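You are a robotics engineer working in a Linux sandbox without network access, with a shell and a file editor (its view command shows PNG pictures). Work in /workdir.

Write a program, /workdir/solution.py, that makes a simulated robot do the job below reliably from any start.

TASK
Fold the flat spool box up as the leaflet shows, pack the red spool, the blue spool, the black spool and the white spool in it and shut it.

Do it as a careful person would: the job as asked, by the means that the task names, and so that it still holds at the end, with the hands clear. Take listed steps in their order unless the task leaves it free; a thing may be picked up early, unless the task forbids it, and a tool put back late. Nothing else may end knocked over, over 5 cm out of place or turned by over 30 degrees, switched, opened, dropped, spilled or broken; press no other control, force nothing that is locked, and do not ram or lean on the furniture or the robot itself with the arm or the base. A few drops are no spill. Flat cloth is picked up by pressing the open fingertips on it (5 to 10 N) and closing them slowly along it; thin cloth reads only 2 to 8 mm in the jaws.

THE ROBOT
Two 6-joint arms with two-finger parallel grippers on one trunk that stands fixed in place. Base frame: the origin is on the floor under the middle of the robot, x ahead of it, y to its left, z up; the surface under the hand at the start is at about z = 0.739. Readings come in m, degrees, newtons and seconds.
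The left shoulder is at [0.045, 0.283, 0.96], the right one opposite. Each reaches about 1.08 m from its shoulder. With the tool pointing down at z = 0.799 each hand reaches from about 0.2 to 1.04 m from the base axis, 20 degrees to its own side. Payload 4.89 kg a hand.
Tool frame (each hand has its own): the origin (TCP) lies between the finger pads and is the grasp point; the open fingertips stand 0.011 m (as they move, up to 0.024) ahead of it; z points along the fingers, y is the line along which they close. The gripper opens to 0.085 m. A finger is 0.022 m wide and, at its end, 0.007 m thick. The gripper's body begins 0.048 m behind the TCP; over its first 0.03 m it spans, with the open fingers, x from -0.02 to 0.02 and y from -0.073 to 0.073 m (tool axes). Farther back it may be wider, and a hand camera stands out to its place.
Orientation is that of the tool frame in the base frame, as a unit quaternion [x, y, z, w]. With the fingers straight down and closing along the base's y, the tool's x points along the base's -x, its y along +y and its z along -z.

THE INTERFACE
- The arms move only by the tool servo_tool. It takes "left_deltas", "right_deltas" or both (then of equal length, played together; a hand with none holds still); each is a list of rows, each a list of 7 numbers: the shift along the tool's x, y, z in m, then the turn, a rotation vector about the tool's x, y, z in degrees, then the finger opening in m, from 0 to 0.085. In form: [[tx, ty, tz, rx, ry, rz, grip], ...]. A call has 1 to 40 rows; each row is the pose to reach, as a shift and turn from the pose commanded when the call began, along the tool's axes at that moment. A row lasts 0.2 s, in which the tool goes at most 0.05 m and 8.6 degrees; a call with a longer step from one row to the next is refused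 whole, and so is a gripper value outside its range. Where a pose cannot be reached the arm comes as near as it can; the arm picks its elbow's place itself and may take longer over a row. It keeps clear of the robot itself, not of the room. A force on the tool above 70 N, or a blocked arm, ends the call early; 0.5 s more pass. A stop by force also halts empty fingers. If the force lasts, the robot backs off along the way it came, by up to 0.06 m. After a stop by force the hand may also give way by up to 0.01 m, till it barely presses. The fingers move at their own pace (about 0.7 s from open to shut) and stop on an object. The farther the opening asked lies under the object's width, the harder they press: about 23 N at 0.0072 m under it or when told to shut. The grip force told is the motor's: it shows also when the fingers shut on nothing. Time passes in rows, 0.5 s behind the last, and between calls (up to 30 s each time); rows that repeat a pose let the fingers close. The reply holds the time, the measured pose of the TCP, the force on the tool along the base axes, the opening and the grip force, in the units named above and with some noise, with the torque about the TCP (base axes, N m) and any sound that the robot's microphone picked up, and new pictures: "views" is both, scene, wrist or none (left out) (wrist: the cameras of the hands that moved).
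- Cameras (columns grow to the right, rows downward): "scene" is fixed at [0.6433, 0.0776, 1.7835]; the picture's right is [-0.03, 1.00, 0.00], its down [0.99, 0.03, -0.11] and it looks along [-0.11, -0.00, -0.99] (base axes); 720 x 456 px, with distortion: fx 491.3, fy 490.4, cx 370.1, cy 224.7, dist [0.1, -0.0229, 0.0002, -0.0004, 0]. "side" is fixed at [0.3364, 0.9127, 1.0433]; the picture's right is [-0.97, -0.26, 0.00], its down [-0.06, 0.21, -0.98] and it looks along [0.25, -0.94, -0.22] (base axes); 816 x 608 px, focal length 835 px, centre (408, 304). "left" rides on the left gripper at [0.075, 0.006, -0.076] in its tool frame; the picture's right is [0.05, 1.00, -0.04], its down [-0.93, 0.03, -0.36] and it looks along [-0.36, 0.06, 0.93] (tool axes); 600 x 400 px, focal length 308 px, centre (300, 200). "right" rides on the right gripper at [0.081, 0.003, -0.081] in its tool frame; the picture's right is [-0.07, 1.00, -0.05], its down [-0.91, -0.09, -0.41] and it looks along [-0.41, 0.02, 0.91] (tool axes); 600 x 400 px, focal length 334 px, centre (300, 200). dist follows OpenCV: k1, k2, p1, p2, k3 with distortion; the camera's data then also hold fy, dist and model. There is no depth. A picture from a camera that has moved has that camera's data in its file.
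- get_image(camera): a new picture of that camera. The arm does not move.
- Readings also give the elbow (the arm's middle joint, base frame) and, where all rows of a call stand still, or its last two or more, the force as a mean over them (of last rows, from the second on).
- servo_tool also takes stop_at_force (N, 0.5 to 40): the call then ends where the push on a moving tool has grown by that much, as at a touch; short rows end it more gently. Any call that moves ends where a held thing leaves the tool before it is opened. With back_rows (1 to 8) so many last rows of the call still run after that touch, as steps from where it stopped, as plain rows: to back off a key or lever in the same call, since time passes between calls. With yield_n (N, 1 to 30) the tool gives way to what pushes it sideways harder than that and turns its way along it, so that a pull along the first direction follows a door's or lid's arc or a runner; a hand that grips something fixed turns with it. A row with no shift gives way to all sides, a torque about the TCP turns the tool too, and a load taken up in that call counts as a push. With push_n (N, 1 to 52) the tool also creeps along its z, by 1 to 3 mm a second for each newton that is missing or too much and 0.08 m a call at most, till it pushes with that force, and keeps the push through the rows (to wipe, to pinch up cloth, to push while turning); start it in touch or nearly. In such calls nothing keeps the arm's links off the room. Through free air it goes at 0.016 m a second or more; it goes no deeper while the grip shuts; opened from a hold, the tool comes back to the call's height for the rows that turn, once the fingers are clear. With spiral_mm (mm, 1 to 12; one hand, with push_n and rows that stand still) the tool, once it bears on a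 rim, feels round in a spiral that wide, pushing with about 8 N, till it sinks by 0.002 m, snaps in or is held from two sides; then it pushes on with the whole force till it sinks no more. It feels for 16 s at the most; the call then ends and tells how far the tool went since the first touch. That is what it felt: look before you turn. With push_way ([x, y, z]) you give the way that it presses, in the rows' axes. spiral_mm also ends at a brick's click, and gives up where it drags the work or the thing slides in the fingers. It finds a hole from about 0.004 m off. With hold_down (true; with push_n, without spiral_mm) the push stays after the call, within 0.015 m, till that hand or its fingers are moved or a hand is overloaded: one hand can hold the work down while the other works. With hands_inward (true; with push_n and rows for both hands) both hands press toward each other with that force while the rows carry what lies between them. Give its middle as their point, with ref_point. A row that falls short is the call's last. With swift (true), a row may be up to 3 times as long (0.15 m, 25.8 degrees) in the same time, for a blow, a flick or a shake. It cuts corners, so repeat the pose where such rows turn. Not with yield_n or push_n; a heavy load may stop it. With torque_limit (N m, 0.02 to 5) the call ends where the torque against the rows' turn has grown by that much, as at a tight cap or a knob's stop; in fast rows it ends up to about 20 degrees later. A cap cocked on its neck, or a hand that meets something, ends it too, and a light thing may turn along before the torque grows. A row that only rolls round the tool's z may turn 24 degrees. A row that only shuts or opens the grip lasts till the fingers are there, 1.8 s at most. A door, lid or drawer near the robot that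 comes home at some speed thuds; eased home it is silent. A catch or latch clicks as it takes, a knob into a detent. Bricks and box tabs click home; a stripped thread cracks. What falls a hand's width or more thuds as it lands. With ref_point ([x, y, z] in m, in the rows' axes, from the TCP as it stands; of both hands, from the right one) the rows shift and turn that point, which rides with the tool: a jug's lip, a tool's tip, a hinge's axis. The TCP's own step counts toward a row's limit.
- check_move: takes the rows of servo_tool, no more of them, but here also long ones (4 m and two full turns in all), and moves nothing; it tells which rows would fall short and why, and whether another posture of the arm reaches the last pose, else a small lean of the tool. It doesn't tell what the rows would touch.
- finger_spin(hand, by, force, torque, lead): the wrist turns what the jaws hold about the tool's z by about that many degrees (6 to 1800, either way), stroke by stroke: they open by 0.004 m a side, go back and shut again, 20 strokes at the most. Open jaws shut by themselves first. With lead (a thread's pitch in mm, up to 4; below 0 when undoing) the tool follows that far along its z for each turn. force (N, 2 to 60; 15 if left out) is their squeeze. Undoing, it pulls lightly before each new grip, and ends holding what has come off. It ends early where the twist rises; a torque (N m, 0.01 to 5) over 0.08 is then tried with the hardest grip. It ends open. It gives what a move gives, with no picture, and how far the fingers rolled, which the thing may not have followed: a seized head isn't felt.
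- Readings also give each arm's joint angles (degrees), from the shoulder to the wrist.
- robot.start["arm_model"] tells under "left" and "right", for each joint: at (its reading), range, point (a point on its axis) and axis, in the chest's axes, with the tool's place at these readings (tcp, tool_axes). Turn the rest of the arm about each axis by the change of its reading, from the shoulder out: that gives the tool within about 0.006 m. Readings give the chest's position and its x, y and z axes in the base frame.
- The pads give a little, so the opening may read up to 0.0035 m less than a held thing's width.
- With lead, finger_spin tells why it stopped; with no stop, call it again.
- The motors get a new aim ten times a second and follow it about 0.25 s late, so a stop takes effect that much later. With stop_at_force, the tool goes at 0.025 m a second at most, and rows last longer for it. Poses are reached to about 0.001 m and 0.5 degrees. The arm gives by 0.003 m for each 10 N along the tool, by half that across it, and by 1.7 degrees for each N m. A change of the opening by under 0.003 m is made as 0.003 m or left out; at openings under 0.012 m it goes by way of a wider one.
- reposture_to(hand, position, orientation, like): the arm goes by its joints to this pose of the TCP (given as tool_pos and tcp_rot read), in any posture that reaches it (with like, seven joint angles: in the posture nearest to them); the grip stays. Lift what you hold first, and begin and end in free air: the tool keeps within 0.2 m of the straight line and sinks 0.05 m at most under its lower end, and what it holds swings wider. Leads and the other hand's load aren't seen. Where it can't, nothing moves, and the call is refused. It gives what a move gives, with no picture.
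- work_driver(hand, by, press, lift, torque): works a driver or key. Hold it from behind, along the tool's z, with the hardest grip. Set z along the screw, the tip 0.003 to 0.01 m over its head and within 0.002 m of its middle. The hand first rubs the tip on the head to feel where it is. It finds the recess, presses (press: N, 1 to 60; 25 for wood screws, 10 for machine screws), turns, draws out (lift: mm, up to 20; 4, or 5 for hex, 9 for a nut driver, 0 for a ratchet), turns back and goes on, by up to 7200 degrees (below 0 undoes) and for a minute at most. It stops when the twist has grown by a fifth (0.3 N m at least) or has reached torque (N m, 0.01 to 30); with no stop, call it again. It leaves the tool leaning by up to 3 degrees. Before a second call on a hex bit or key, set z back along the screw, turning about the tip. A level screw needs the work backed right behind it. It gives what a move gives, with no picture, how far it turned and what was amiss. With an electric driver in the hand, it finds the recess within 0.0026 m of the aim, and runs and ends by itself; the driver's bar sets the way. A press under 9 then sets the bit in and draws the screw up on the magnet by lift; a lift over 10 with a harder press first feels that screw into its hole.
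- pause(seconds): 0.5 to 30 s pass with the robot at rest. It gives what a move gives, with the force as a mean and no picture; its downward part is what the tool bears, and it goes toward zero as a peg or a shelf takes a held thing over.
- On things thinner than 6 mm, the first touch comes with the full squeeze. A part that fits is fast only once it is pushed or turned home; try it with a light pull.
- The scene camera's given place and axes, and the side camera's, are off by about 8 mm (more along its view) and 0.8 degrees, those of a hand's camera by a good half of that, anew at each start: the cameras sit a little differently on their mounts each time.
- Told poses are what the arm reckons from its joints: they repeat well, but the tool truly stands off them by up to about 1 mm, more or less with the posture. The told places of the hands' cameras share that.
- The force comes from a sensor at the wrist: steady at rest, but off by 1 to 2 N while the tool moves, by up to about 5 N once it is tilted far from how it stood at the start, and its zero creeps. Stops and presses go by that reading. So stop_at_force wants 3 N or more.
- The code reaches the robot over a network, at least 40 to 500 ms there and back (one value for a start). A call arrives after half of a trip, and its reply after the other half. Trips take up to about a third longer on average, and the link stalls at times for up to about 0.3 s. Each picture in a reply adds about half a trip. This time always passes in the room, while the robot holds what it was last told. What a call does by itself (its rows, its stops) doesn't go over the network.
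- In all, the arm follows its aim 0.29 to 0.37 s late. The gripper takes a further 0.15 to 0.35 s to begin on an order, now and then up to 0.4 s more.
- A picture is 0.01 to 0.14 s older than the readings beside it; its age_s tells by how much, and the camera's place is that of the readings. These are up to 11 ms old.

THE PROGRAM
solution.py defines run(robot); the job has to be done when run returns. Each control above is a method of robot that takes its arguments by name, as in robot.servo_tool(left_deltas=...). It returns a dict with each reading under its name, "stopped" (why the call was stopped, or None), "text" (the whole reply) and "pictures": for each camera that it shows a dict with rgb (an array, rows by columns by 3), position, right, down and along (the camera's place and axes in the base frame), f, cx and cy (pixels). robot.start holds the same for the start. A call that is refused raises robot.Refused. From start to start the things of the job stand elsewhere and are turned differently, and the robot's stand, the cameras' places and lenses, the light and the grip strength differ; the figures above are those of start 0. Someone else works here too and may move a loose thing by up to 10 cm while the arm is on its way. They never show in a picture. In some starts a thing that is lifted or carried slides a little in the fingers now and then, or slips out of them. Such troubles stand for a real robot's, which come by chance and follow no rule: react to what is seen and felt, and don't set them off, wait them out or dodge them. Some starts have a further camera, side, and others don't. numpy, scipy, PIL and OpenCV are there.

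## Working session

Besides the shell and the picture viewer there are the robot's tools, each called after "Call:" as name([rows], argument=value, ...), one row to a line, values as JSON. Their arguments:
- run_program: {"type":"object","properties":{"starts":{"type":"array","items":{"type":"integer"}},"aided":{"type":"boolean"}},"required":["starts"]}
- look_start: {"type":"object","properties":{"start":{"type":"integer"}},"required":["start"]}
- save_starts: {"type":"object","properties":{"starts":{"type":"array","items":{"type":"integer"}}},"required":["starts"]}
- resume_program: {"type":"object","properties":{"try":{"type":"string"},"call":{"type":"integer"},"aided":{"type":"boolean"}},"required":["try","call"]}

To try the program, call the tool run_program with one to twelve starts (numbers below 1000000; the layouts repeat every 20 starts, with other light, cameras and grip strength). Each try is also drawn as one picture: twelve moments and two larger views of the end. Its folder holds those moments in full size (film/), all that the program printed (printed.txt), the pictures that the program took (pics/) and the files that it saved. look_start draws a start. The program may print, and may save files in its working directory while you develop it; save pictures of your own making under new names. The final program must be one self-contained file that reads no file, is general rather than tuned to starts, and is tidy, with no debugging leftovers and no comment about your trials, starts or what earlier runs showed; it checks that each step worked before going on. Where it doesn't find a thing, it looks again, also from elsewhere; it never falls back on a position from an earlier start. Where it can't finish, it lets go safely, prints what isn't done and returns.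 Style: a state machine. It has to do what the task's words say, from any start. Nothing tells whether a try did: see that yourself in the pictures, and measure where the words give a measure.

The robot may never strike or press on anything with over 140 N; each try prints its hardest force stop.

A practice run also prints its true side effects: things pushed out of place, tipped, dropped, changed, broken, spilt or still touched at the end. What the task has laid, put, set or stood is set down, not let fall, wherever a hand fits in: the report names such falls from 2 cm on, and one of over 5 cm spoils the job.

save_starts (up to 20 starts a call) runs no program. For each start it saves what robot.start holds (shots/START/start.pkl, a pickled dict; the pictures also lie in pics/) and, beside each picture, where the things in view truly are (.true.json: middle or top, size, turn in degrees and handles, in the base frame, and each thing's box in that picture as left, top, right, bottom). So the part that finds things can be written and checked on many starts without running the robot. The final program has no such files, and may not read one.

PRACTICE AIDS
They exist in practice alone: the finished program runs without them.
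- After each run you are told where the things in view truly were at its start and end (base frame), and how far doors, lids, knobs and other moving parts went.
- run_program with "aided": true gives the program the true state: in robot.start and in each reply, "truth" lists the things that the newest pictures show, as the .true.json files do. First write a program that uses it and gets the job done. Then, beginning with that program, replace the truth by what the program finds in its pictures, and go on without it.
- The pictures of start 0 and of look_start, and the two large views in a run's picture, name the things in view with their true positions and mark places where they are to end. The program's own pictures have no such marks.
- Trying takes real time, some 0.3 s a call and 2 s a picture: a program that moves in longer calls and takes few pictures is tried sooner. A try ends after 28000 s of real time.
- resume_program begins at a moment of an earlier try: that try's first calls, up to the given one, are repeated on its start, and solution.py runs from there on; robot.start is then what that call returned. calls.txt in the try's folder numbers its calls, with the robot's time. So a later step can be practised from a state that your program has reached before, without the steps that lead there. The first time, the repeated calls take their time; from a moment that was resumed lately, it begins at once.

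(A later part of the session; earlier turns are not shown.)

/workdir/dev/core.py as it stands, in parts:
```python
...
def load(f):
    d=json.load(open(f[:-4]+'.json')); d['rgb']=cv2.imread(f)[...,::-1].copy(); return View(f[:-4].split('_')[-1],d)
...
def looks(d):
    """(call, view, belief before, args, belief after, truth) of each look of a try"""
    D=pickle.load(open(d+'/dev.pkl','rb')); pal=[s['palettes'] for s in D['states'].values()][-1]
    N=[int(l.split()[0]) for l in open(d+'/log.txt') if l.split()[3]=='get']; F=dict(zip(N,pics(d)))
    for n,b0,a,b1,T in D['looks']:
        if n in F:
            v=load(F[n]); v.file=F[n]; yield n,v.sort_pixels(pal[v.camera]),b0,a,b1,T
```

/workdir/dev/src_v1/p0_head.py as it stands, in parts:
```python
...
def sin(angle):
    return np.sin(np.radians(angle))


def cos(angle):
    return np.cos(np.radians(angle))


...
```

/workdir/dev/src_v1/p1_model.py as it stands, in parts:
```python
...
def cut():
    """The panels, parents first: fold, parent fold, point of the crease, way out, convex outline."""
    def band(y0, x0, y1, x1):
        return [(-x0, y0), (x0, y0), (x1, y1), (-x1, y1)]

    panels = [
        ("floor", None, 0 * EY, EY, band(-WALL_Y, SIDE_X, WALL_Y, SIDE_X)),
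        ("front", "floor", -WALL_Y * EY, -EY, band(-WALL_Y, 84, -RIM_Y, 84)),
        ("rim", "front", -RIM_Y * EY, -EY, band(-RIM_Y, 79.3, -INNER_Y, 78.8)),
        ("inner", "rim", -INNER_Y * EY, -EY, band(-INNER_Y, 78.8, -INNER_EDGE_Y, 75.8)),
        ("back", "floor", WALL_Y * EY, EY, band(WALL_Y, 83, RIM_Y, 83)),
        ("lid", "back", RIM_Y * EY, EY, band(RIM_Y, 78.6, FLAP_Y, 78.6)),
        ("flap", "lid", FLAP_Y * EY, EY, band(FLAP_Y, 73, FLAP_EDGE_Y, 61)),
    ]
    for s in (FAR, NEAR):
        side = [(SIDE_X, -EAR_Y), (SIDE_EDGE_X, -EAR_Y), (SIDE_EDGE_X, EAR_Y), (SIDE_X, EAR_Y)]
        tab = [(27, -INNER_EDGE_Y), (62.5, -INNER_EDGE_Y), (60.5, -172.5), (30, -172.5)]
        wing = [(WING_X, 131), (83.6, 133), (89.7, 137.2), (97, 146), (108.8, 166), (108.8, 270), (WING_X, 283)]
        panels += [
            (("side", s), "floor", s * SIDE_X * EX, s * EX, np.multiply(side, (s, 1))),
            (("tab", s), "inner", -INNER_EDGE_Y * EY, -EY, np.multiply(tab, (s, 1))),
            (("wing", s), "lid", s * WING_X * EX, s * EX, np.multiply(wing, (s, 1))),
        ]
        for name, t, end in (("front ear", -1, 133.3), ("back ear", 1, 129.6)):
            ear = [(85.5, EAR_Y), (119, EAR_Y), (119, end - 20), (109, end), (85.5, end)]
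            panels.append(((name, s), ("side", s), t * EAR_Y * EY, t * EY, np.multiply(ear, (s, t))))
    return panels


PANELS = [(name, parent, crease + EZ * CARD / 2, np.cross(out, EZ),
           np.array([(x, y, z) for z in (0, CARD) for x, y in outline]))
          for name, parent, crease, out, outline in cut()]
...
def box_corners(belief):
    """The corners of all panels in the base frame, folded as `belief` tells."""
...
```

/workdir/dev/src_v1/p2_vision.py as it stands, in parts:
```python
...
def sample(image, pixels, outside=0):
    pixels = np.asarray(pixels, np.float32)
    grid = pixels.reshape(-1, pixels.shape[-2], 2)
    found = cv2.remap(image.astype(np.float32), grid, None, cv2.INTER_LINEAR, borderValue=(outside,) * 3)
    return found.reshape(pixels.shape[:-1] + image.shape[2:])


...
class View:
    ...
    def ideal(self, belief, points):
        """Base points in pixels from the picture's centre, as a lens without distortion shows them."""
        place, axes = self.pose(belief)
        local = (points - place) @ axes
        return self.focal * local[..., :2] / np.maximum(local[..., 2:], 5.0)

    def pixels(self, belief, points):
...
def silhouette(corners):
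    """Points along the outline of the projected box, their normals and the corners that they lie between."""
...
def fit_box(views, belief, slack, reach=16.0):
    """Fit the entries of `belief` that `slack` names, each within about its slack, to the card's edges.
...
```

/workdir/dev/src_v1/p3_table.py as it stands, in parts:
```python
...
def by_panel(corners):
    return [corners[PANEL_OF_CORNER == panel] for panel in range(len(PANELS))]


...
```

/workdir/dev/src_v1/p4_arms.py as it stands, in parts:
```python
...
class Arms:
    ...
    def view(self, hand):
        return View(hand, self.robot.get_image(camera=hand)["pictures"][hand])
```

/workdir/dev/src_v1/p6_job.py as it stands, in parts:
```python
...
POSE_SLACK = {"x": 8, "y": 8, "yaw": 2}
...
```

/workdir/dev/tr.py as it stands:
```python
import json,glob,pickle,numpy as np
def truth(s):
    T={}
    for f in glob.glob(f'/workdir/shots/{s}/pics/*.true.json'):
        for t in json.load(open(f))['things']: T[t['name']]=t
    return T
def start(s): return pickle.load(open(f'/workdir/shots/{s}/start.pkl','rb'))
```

View /workdir/dev/m0.png

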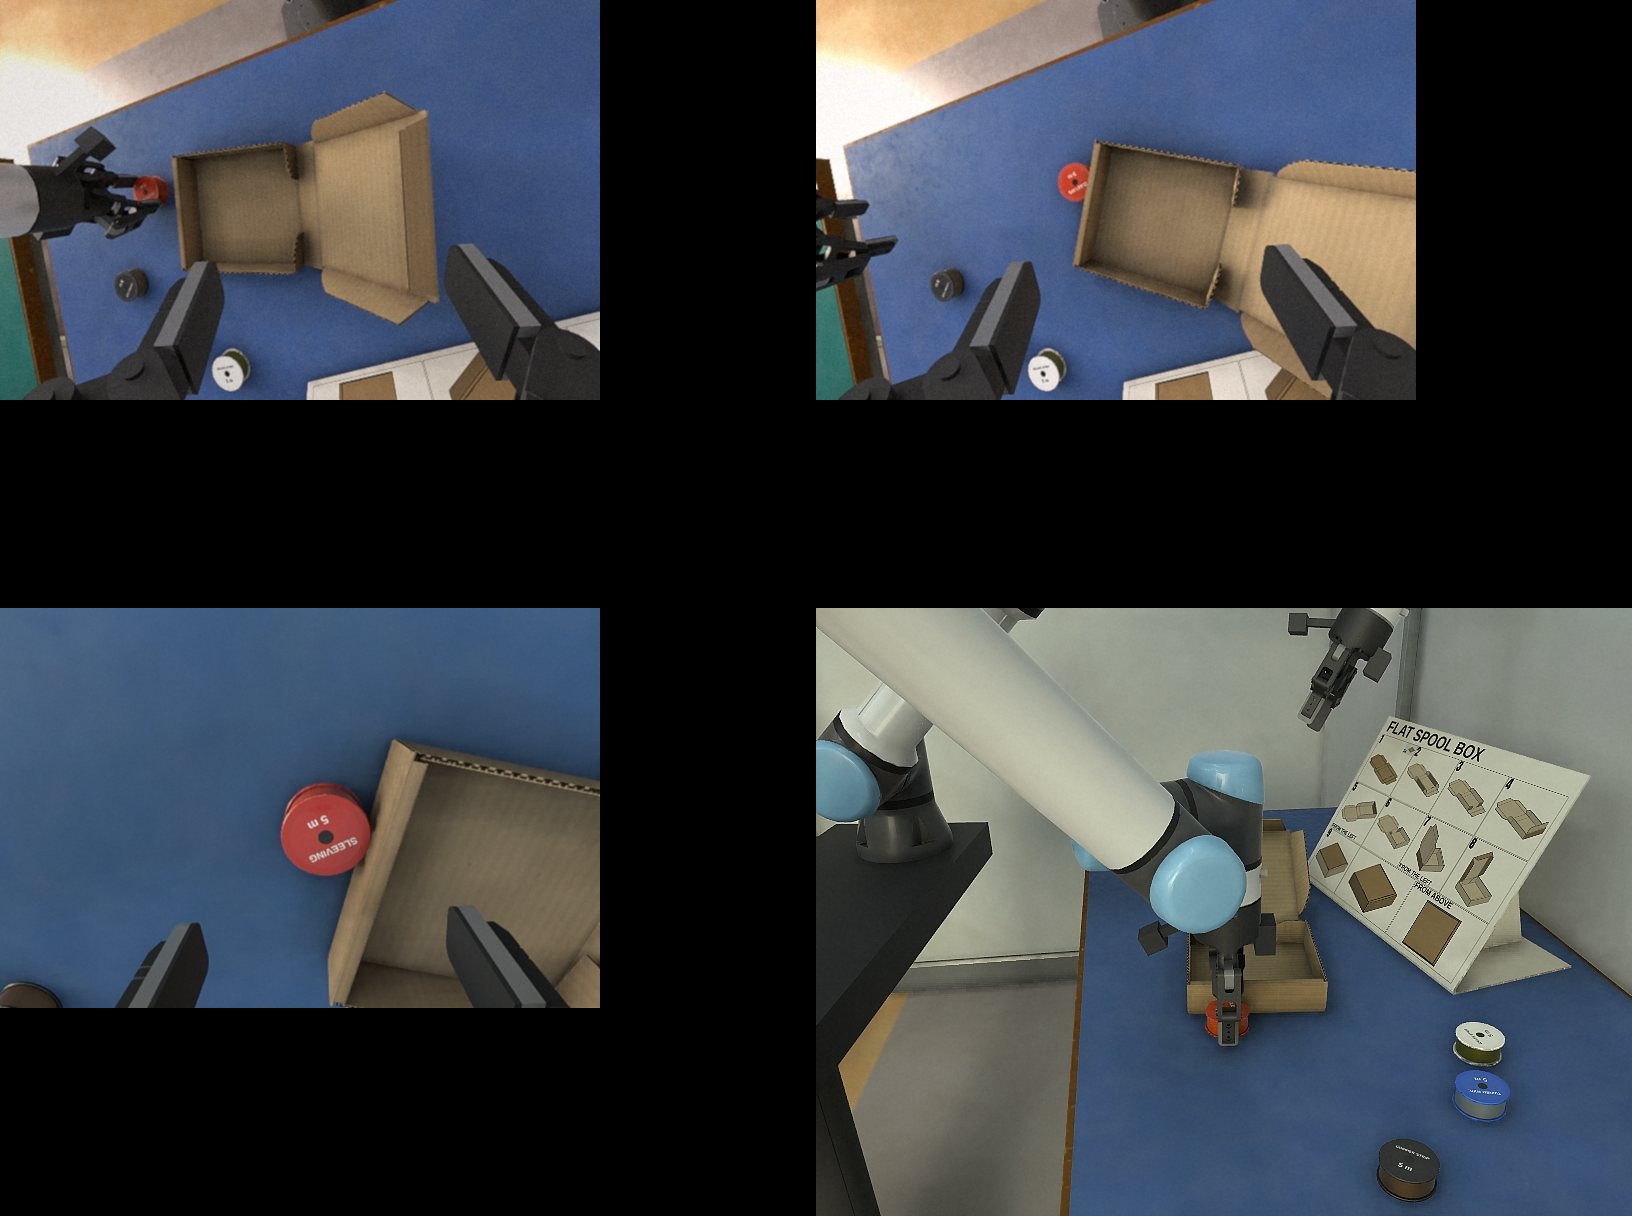

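```bash
cd /workdir && cat dev/crop.py | head -20; python3 - <<'E'
import cv2,numpy as np,glob
a=cv2.imread('runs/033_start5/pics/309_left.png')[130:260,60:220]
fs=[f for f in sorted(glob.glob('runs/033_start19/pics/*_left.png'))][-9:-2:2]
ims=[a]+[cv2.imread(f)[130:260+0,60:220] for f in fs[:2]]
cv2.imwrite('dev/m0.png',cv2.resize(np.hstack(ims),None,fx=3,fy=3,interpolation=cv2.INTER_CUBIC))
E
```

```text
import sys
from PIL import Image
x0,y0,x1,y1,sc=map(float,sys.argv[1:6]); fs=sys.argv[6:]
ims=[Image.open(f).convert('RGB').crop((x0,y0,x1,y1)) for f in fs]
w,h=int((x1-x0)*sc),int((y1-y0)*sc); cols=max(1,min(len(ims),1900//w))
W=Image.new('RGB',(w*cols,h*((len(ims)+cols-1)//cols)))
for k,i in enumerate(ims): W.paste(i.resize((w,h),Image.LANCZOS).point(lambda v:int(255*(v/255)**.7)),((k%cols)*w,(k//cols)*h))
W.save('/workdir/dev/m0.png')
```

View /workdir/dev/m0.png

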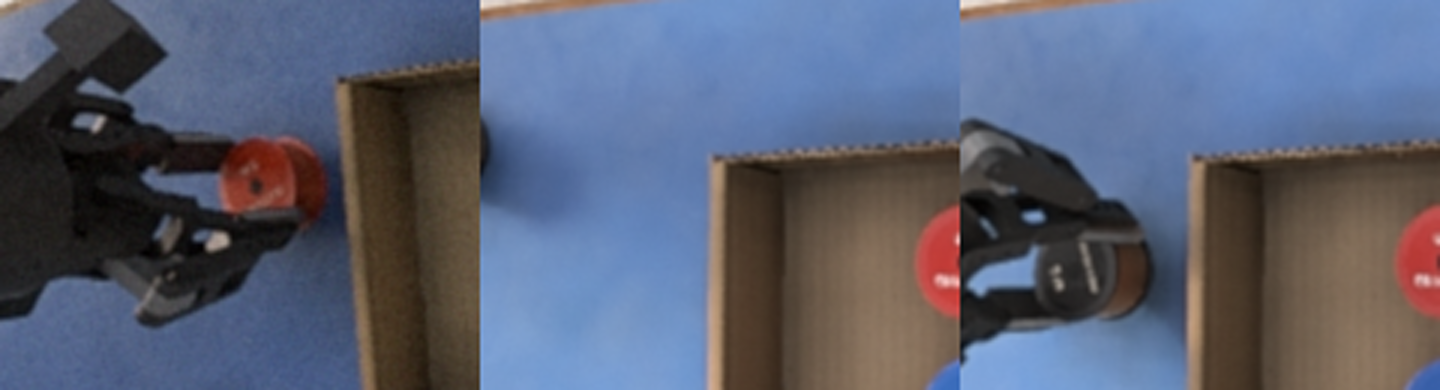

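```bash
cd /workdir && python3 - <<'E'
import pickle,numpy as np
np.set_printoptions(precision=3,suppress=True)
for n in (0,7,33):
    d=pickle.load(open(f'shots/{n}/start.pkl','rb'))
    for h in ('left','right')[:1+(n==0)]:
        m=d['arm_model'][h]
        print(n,h,{k:(v if k!='joints' else '') for k,v in m.items()} if n==0 else '',d.get('chest position'))
        if n==0:
            for j in m['joints']: print('  ',j)
E
grep -h "fold_ear pau\|fold_side pau\|raise_back pau\|crimp_flap pau\|tuck_flap pau" runs/03[1-3]*/log.txt | cut -c1-120
cd dev && python3 - <<'E'
from core import *
for d in ('033_start5','033_start19'):
    print([ (n,len(v.edge),round(fit_box([v],b1,POSE_SLACK,2)[1]/len(v.edge),2)) for n,v,b0,a,b1,T in looks('../runs/'+d)])
E
```

```text
0 left {'at': [6.22, -2.68, 0.0, 102.3, 99.58, 89.93, 6.07], 'range': [[-170.0, 170.0], [-95.0, 112.0], [0.0, 0.0], [2.0, 164.0], [-66.0, 273.0], [-170.0, 170.0], [-175.0, 175.0]], 'point': [[0.06, 0.42, 0.0], [0.045, 0.2828, 0.0], [0.045, 0.2828, 0.0], [0.0395, 0.4152, 0.4245], [0.4237, 0.3733, 0.359], [0.41, 0.247, 0.359], [0.5093, 0.2361, 0.2589]], 'axis': [[0.0, 0.0, -1.0], [0.1084, 0.9941, 0.0], [0.0, 0.0, 0.0], [0.1084, 0.9941, 0.0], [-0.1084, -0.9941, 0.0], [0.9941, -0.1084, -0.0009], [0.001, 0.0012, 1.0]], 'slides': [False, False, False, False, False, False, False], 'tcp': [0.5091, 0.2359, 0.1168], 'tool_axes': [[-1.0, 0.0026, 0.001], [0.0026, 1.0, -0.0012], [-0.001, -0.0012, -1.0]]} [-0.0, -0.0001, 0.96]
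90 208 fold_side pau l[ 1.5 56.2 2.7] F[-6. 0.4 35.5] g0.0 r[ 40.2 -19.8 25.1] F[ 4.9 1. 10.3] g41.3  
104 254 fold_side pau l[ 1.5 56.2 2.8] F[ 1.1 0.1 33.3] g0.0 r[-38.7 -19.7 24.1] F[-5.9 -0.8 10.7] g41.3  
110 278 fold_ear pau l[ 1.3 56.3 2.8] F[-0. 0.4 33.9] g0.0 r[ 55.2 -69. 12.8] F[-0.5 -1.4 -0.3] g0.0  
116 299 fold_ear pau l[ 1. 56.4 2.8] F[ 1.6 0.8 34. ] g0.0 r[-54.8 -68.4 13.1] F[-0.4 -0.8 0.4] g0.0  
166 416 fold_ear pau l[55.1 68.1 13.3] F[-1.1 0.7 0.5] g0.0 r[-0.2 -5.7 3. ] F[-6.9 -2.3 33.7] g0.0  
172 437 fold_ear pau l[-55.4 68.8 13.9] F[ 0.5 1.2 -0.2] g0.0 r[-0.4 -5.9 3. ] F[-5.3 -1.6 33.2] g0.0  
187 480 raise_back pau l[ 1.4 11.7 211.1] F[-0. 1. 0.1] g40.3 r[-0.1 -5.8 3.2] F[-2.2 -0.9 34.6] g0.0  
225 584 crimp_flap pau l[ 0.2 214.5 126.8] F[0.4 1.1 0.7] g13.7 r[-0.8 -5. 3.1] F[-0.1 -0.7 34.3] g0.0  
312 766 tuck_flap pau l[ -0.5 -46.9 41.5] F[-1.1 1.4 1.3] g0.0 r[ 0.6 -140. 99.5] F[-0.2 1. -1.3] g0.0  
84 199 fold_side pau l[ 1.4 54.6 3.2] F[-4.2 -0.5 33.9] g0.0 r[ 39.5 -20. 24.4] F[6.9 1. 9.9] g41.6  
98 245 fold_side pau l[ 1.3 54.7 3.4] F[ 2.2 -1.6 33.8] g0.0 r[-37.8 -19.4 22.6] F[-5. 0.4 10.1] g40.7  
104 268 fold_ear pau l[ 0.9 54.5 3.4] F[ 1.3 -1.5 34.4] g0.0 r[ 54.5 -68.6 13.6] F[ 0.2 -0.5 0.1] g0.0  
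110 289 fold_ear pau l[ 1.1 54.4 3.4] F[ 0.8 -0.8 34.6] g0.0 r[-54.6 -69. 13. ] F[1. 0.3 0.1] g0.0  
160 404 fold_ear pau l[55.2 67.8 13.9] F[-0.8 1.5 1.3] g0.0 r[ 2.4 -4.8 3.3] F[-5.3 -1.1 33.4] g0.0  
166 424 fold_ear pau l[-55. 67.7 13.4] F[-0.3 1.2 0.5] g0.0 r[ 2.1 -4.5 3.3] F[-2.4 -1.9 35.2] g0.0  
181 467 raise_back pau l[ 0. 11.3 210.2] F[-0.2 1.4 1.7] g40.5 r[ 2.2 -5. 3.2] F[-2.1 -1.4 34.9] g0.0  
219 569 crimp_flap pau l[ 0.2 213.8 126.4] F[0.2 0.2 2.9] g14.0 r[ 1.1 -4.9 3.1] F[ 0.8 0. 34.1] g0.0  
298 733 tuck_flap pau l[ 0.4 -46.5 40.7] F[0.2 0.1 1.3] g0.0 r[ 0.1 -139.6 100.3] F[ 0.7 1.1 -2.3] g0.0  
113 267 fold_side pau l[ 1.2 55.3 3.7] F[-4.2 0.1 34.3] g0.0 r[ 40.4 -20.1 24.5] F[ 6. -1.6 10.5] g41.5  
127 314 fold_side pau l[ 1.9 55. 3.7] F[ 2.2 0.1 35.1] g0.0 r[-38.4 -20.5 23.3] F[-5.6 -0.7 11.2] g40.8  
133 338 fold_ear pau l[ 1. 54.9 3.7] F[ 2.3 -0.1 35.2] g0.0 r[ 55.1 -68.3 12.8] F[-0.1 -0.2 0.6] g0.0  
139 359 fold_ear pau l[ 1.2 54.9 3.7] F[ 2.3 0. 35.4] g0.0 r[-54.5 -68.4 13. ] F[ 0.6 -1.1 -0.4] g0.0  
189 480 fold_ear pau l[54.2 69.1 12.6] F[0.9 1.4 0. ] g0.0 r[ 0.1 -4.5 3.5] F[-6.3 -2. 34.7] g0.0  
195 502 fold_ear pau l[-54.3 68.5 12.9] F[ 0.5 -0.7 0.1] g0.0 r[-0. -4.9 3.5] F[-4.9 -1.1 34.9] g0.0  
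210 546 raise_back pau l[ -0.5 11.2 209.8] F[0.5 0.3 0.6] g40.0 r[-0.1 -4.7 3.4] F[-2. -1.4 34.4] g0.0  
248 651 crimp_flap pau l[ 0.1 215.9 125.4] F[1.2 1.7 1. ] g13.9 r[-0.2 -4. 3.4] F[-0.2 -0.1 33.4] g0.0  
[(96, 732, np.float64(0.71)), (97, 734, np.float64(0.71)), (102, 706, np.float64(0.57)), (109, 651, np.float64(0.56)), (116, 738, np.float64(0.56)), (123, 728, np.float64(0.58)), (130, 762, np.float64(0.53)), (136, 740, np.float64(0.53)), (142, 718, np.float64(0.51)), (149, 727, np.float64(0.52)), (156, 753, np.float64(0.53)), (173, 642, np.float64(0.52)), (179, 647, np.float64(0.52)), (181, 638, np.float64(0.52)), (186, 665, np.float64(0.68)), (192, 659, np.float64(0.65)), (198, 632, np.float64(0.63)), (205, 636, np.float64(0.64)), (214, 525, np.float64(0.58)), (224, 535, np.float64(0.6)), (234, 512, np.float64(0.61)), (252, 782, np.float64(0.52)), (255, 556, np.float64(0.58)), (262, 563, np.float64(0.57)), (268, 459, np.float64(0.07)), (281, 453, np.float64(0.55))]
[(67, 754, np.float64(0.51)), (68, 758, np.float64(0.5)), (73, 588, np.float64(0.71)), (80, 583, np.float64(0.71)), (87, 591, np.float64(0.7)), (94, 594, np.float64(0.7)), (101, 654, np.float64(0.66)), (107, 635, np.float64(0.66)), (113, 569, np.float64(0.62)), (120, 583, np.float64(0.64)), (127, 657, np.float64(0.56)), (144, 528, np.float64(0.64)), (150, 520, np.float64(0.65)), (152, 529, np.float64(0.65)), (157, 785, np.float64(0.51)), (163, 772, np.float64(0.49)), (169, 739, np.float64(0.48)), (176, 746, np.float64(0.49)), (185, 699, np.float64(0.39)), (195, 704, np.float64(0.43)), (205, 695, np.float64(0.42)), (223, 671, np.float64(0.64)), (226, 702, np.float64(0.41)), (233, 685, np.float64(0.43)), (239, 700, np.float64(0.41)), (240, 700, np.float64(0.41)), (247, 699, np.float64(0.41)), (253, 756,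 np.float64(0.38)), (254, 751, np.float64(0.39)), (261, 738, np.float64(0.38)), (267, 723, np.float64(0.41)), (268, 725, np.float64(0.41)), (275, 731, np.float64(0.39)), (281, 719, np.float64(0.41)), (282, 717, np.float64(0.41)), (302, 399, np.float64(0.5))]Traceback (most recent call last):
  File "<stdin>", line 9, in <module>
KeyError: 'joints'
```

```bash
cd /workdir/dev && cat > t4.py <<'E'
from core import *
NAMES=[p[0] for p in PANELS]
def ear_profile(view,belief,fold,angles):
    grey=np.log(view.rgb.sum(-1)+30)
    busy=np.abs(cv2.GaussianBlur(grey,(0,0),0.8)-cv2.GaussianBlur(grey,(0,0),3))
    out=[]
    for a in angles:
        c=by_panel(box_corners({**belief,fold:a}))[NAMES.index(fold)].reshape(2,-1,3).mean(0)
        line=np.vstack([np.linspace(c[1],c[2],20)[7:],np.linspace(c[2],c[3],12)[:-1]])
        out.append(np.sqrt(sample(busy,view.pixels(belief,line))).mean()**2)
    return np.array(out)
A=np.arange(-30,121,2)
for d in ('031_start16','032_start16','033_start5','033_start19'):
    for n,v,b0,a,b,T in looks('../runs/'+d):
        o=''
        for name in ('front ear','back ear'):
            for s in (1,-1):
                tn=('right ' if s*b['side']>0 else 'left ')+name
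                if b['side',s]>70 and tn in T and (b['front']<30 if name=='front ear' else b['back']<20 and v.camera=='left'):
                    p=ear_profile(v,b,(name,s),A); k=p.argmax()
                    o+=f" {name[0]}{s:+d} {A[k]}/{T[tn]['now']:.0f} ({p[k]:.2f} vs {p[abs(A-A[k])>15].max():.2f})"
        if o: print(d[-2:],n,o)
E
python3 t4.py
```

```text
16 93  f+1 92/-11 (0.09 vs 0.05)
16 100  f+1 -6/-11 (0.20 vs 0.06)
16 107  f+1 -12/-11 (0.20 vs 0.09)
16 113  f+1 -8/84 (0.22 vs 0.07)
16 119  f+1 82/84 (0.22 vs 0.08) f-1 -12/85 (0.17 vs 0.10)
16 126  f+1 82/84 (0.21 vs 0.06) f-1 86/85 (0.26 vs 0.02)
16 169  b+1 -10/86 (0.34 vs 0.08) b-1 -18/-15 (0.24 vs 0.05)
16 175  b+1 86/86 (0.30 vs 0.04) b-1 -18/85 (0.24 vs 0.05)
16 182  b+1 84/86 (0.30 vs 0.05) b-1 84/85 (0.22 vs 0.04)
t5 116  f+1 -12/-10 (0.17 vs 0.13)
t5 123  f+1 -12/-10 (0.17 vs 0.14)
t5 130  f+1 -12/-10 (0.17 vs 0.13)
t5 136  f+1 84/85 (0.20 vs 0.08)
t5 142  f+1 84/85 (0.20 vs 0.08) f-1 94/84 (0.20 vs 0.05)
t5 149  f+1 84/85 (0.20 vs 0.07) f-1 94/84 (0.19 vs 0.04)
t5 186  b+1 -12/-10 (0.14 vs 0.09) b-1 -22/-20 (0.11 vs 0.05)
t5 192  b+1 82/84 (0.13 vs 0.08) b-1 -22/-20 (0.10 vs 0.05)
t5 198  b+1 82/84 (0.13 vs 0.09) b-1 84/86 (0.13 vs 0.04)
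t5 205  b+1 82/84 (0.12 vs 0.08) b-1 84/86 (0.13 vs 0.04)
19 87  f+1 -12/-11 (0.23 vs 0.16)
19 94  f+1 -12/-11 (0.22 vs 0.15)
19 101  f+1 -12/-11 (0.22 vs 0.16)
19 107  f+1 84/85 (0.22 vs 0.11)
19 113  f+1 88/85 (0.24 vs 0.09) f-1 88/84 (0.21 vs 0.03)
19 120  f+1 88/85 (0.22 vs 0.09) f-1 86/84 (0.20 vs 0.04)
19 157  b+1 -12/-11 (0.15 vs 0.03) b-1 -28/-26 (0.09 vs 0.04)
19 163  b+1 84/86 (0.13 vs 0.03) b-1 -28/-26 (0.09 vs 0.04)
19 169  b+1 84/86 (0.13 vs 0.03) b-1 86/87 (0.15 vs 0.03)
19 176  b+1 86/86 (0.13 vs 0.03) b-1 86/87 (0.15 vs 0.04)
```

```bash
cd /workdir/dev && nproc && cat > t5.py <<'E'
from core import *
from multiprocessing import Pool
L=[x for d in ('032_start16','033_start5','033_start19') for x in looks('../runs/'+d)]
def cov(v,b):
    p,n,_,_=silhouette(v.ideal(b,box_corners(b)))
    inv=(np.abs(p)<(295,195)).all(1); d=cKDTree(np.hstack([v.edge,3*v.edge_normal])).query(np.hstack([p,3*n])[inv])[0]
    return (d<3).mean() if inv.any() else 0
def f(i):
    n,v,b0,a,b,T=L[i]; rng=np.random.default_rng(i); out=[]
    settling={name:1.0 for name,*_ in PANELS if b[name]}
    for k in range(7):
        r=0 if k==0 else rng.uniform(10,100); t=rng.choice([rng.uniform(0,360),90,270,0,180])
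        c={**b,'x':b['x']+r*cos(t),'y':b['y']+r*sin(t),'yaw':b['yaw']+(k>3)*rng.uniform(-20,20)}
        c,s=fit_box([v],c,{**POSE_SLACK,**settling},8)
        out.append((r,np.hypot(c['x']-b['x'],c['y']-b['y'])+2*abs(c['yaw']-b['yaw']),s,s/len(v.edge),cov(v,c),n))
    return out
with Pool(4) as P: R=np.vstack(P.map(f,range(len(L))))
R=R[R[:,5]!=268]
good=R[:,1]<2; bad=R[:,1]>4
print(len(R),good.sum(),bad.sum(),'caught up to',np.percentile(R[good,0],[50,90,99]))
for k,nm in ((2,'sup'),(3,'ratio'),(4,'cov')): print(nm,'good',np.percentile(R[good,k],[0,1,5,50]),'bad',np.percentile(R[bad,k],[50,80,90,95,99,100]))
E
OMP_NUM_THREADS=1 python3 t5.py
```

```text
2
588 149 435 caught up to [ 0.   25.03 32.91]
sup good [  0.   100.21 205.15 342.16] bad [ 33.66  86.21 112.47 136.96 172.88 199.6 ]
ratio good [nan nan nan nan] bad [nan nan nan nan nan nan]
cov good [0.   0.5  0.74 0.86] bad [0.13 0.27 0.34 0.38 0.57 0.82]/workdir/dev/t5.py:15: RuntimeWarning: invalid value encountered in scalar divide
  out.append((r,np.hypot(c['x']-b['x'],c['y']-b['y'])+2*abs(c['yaw']-b['yaw']),s,s/len(v.edge),cov(v,c),n))
```

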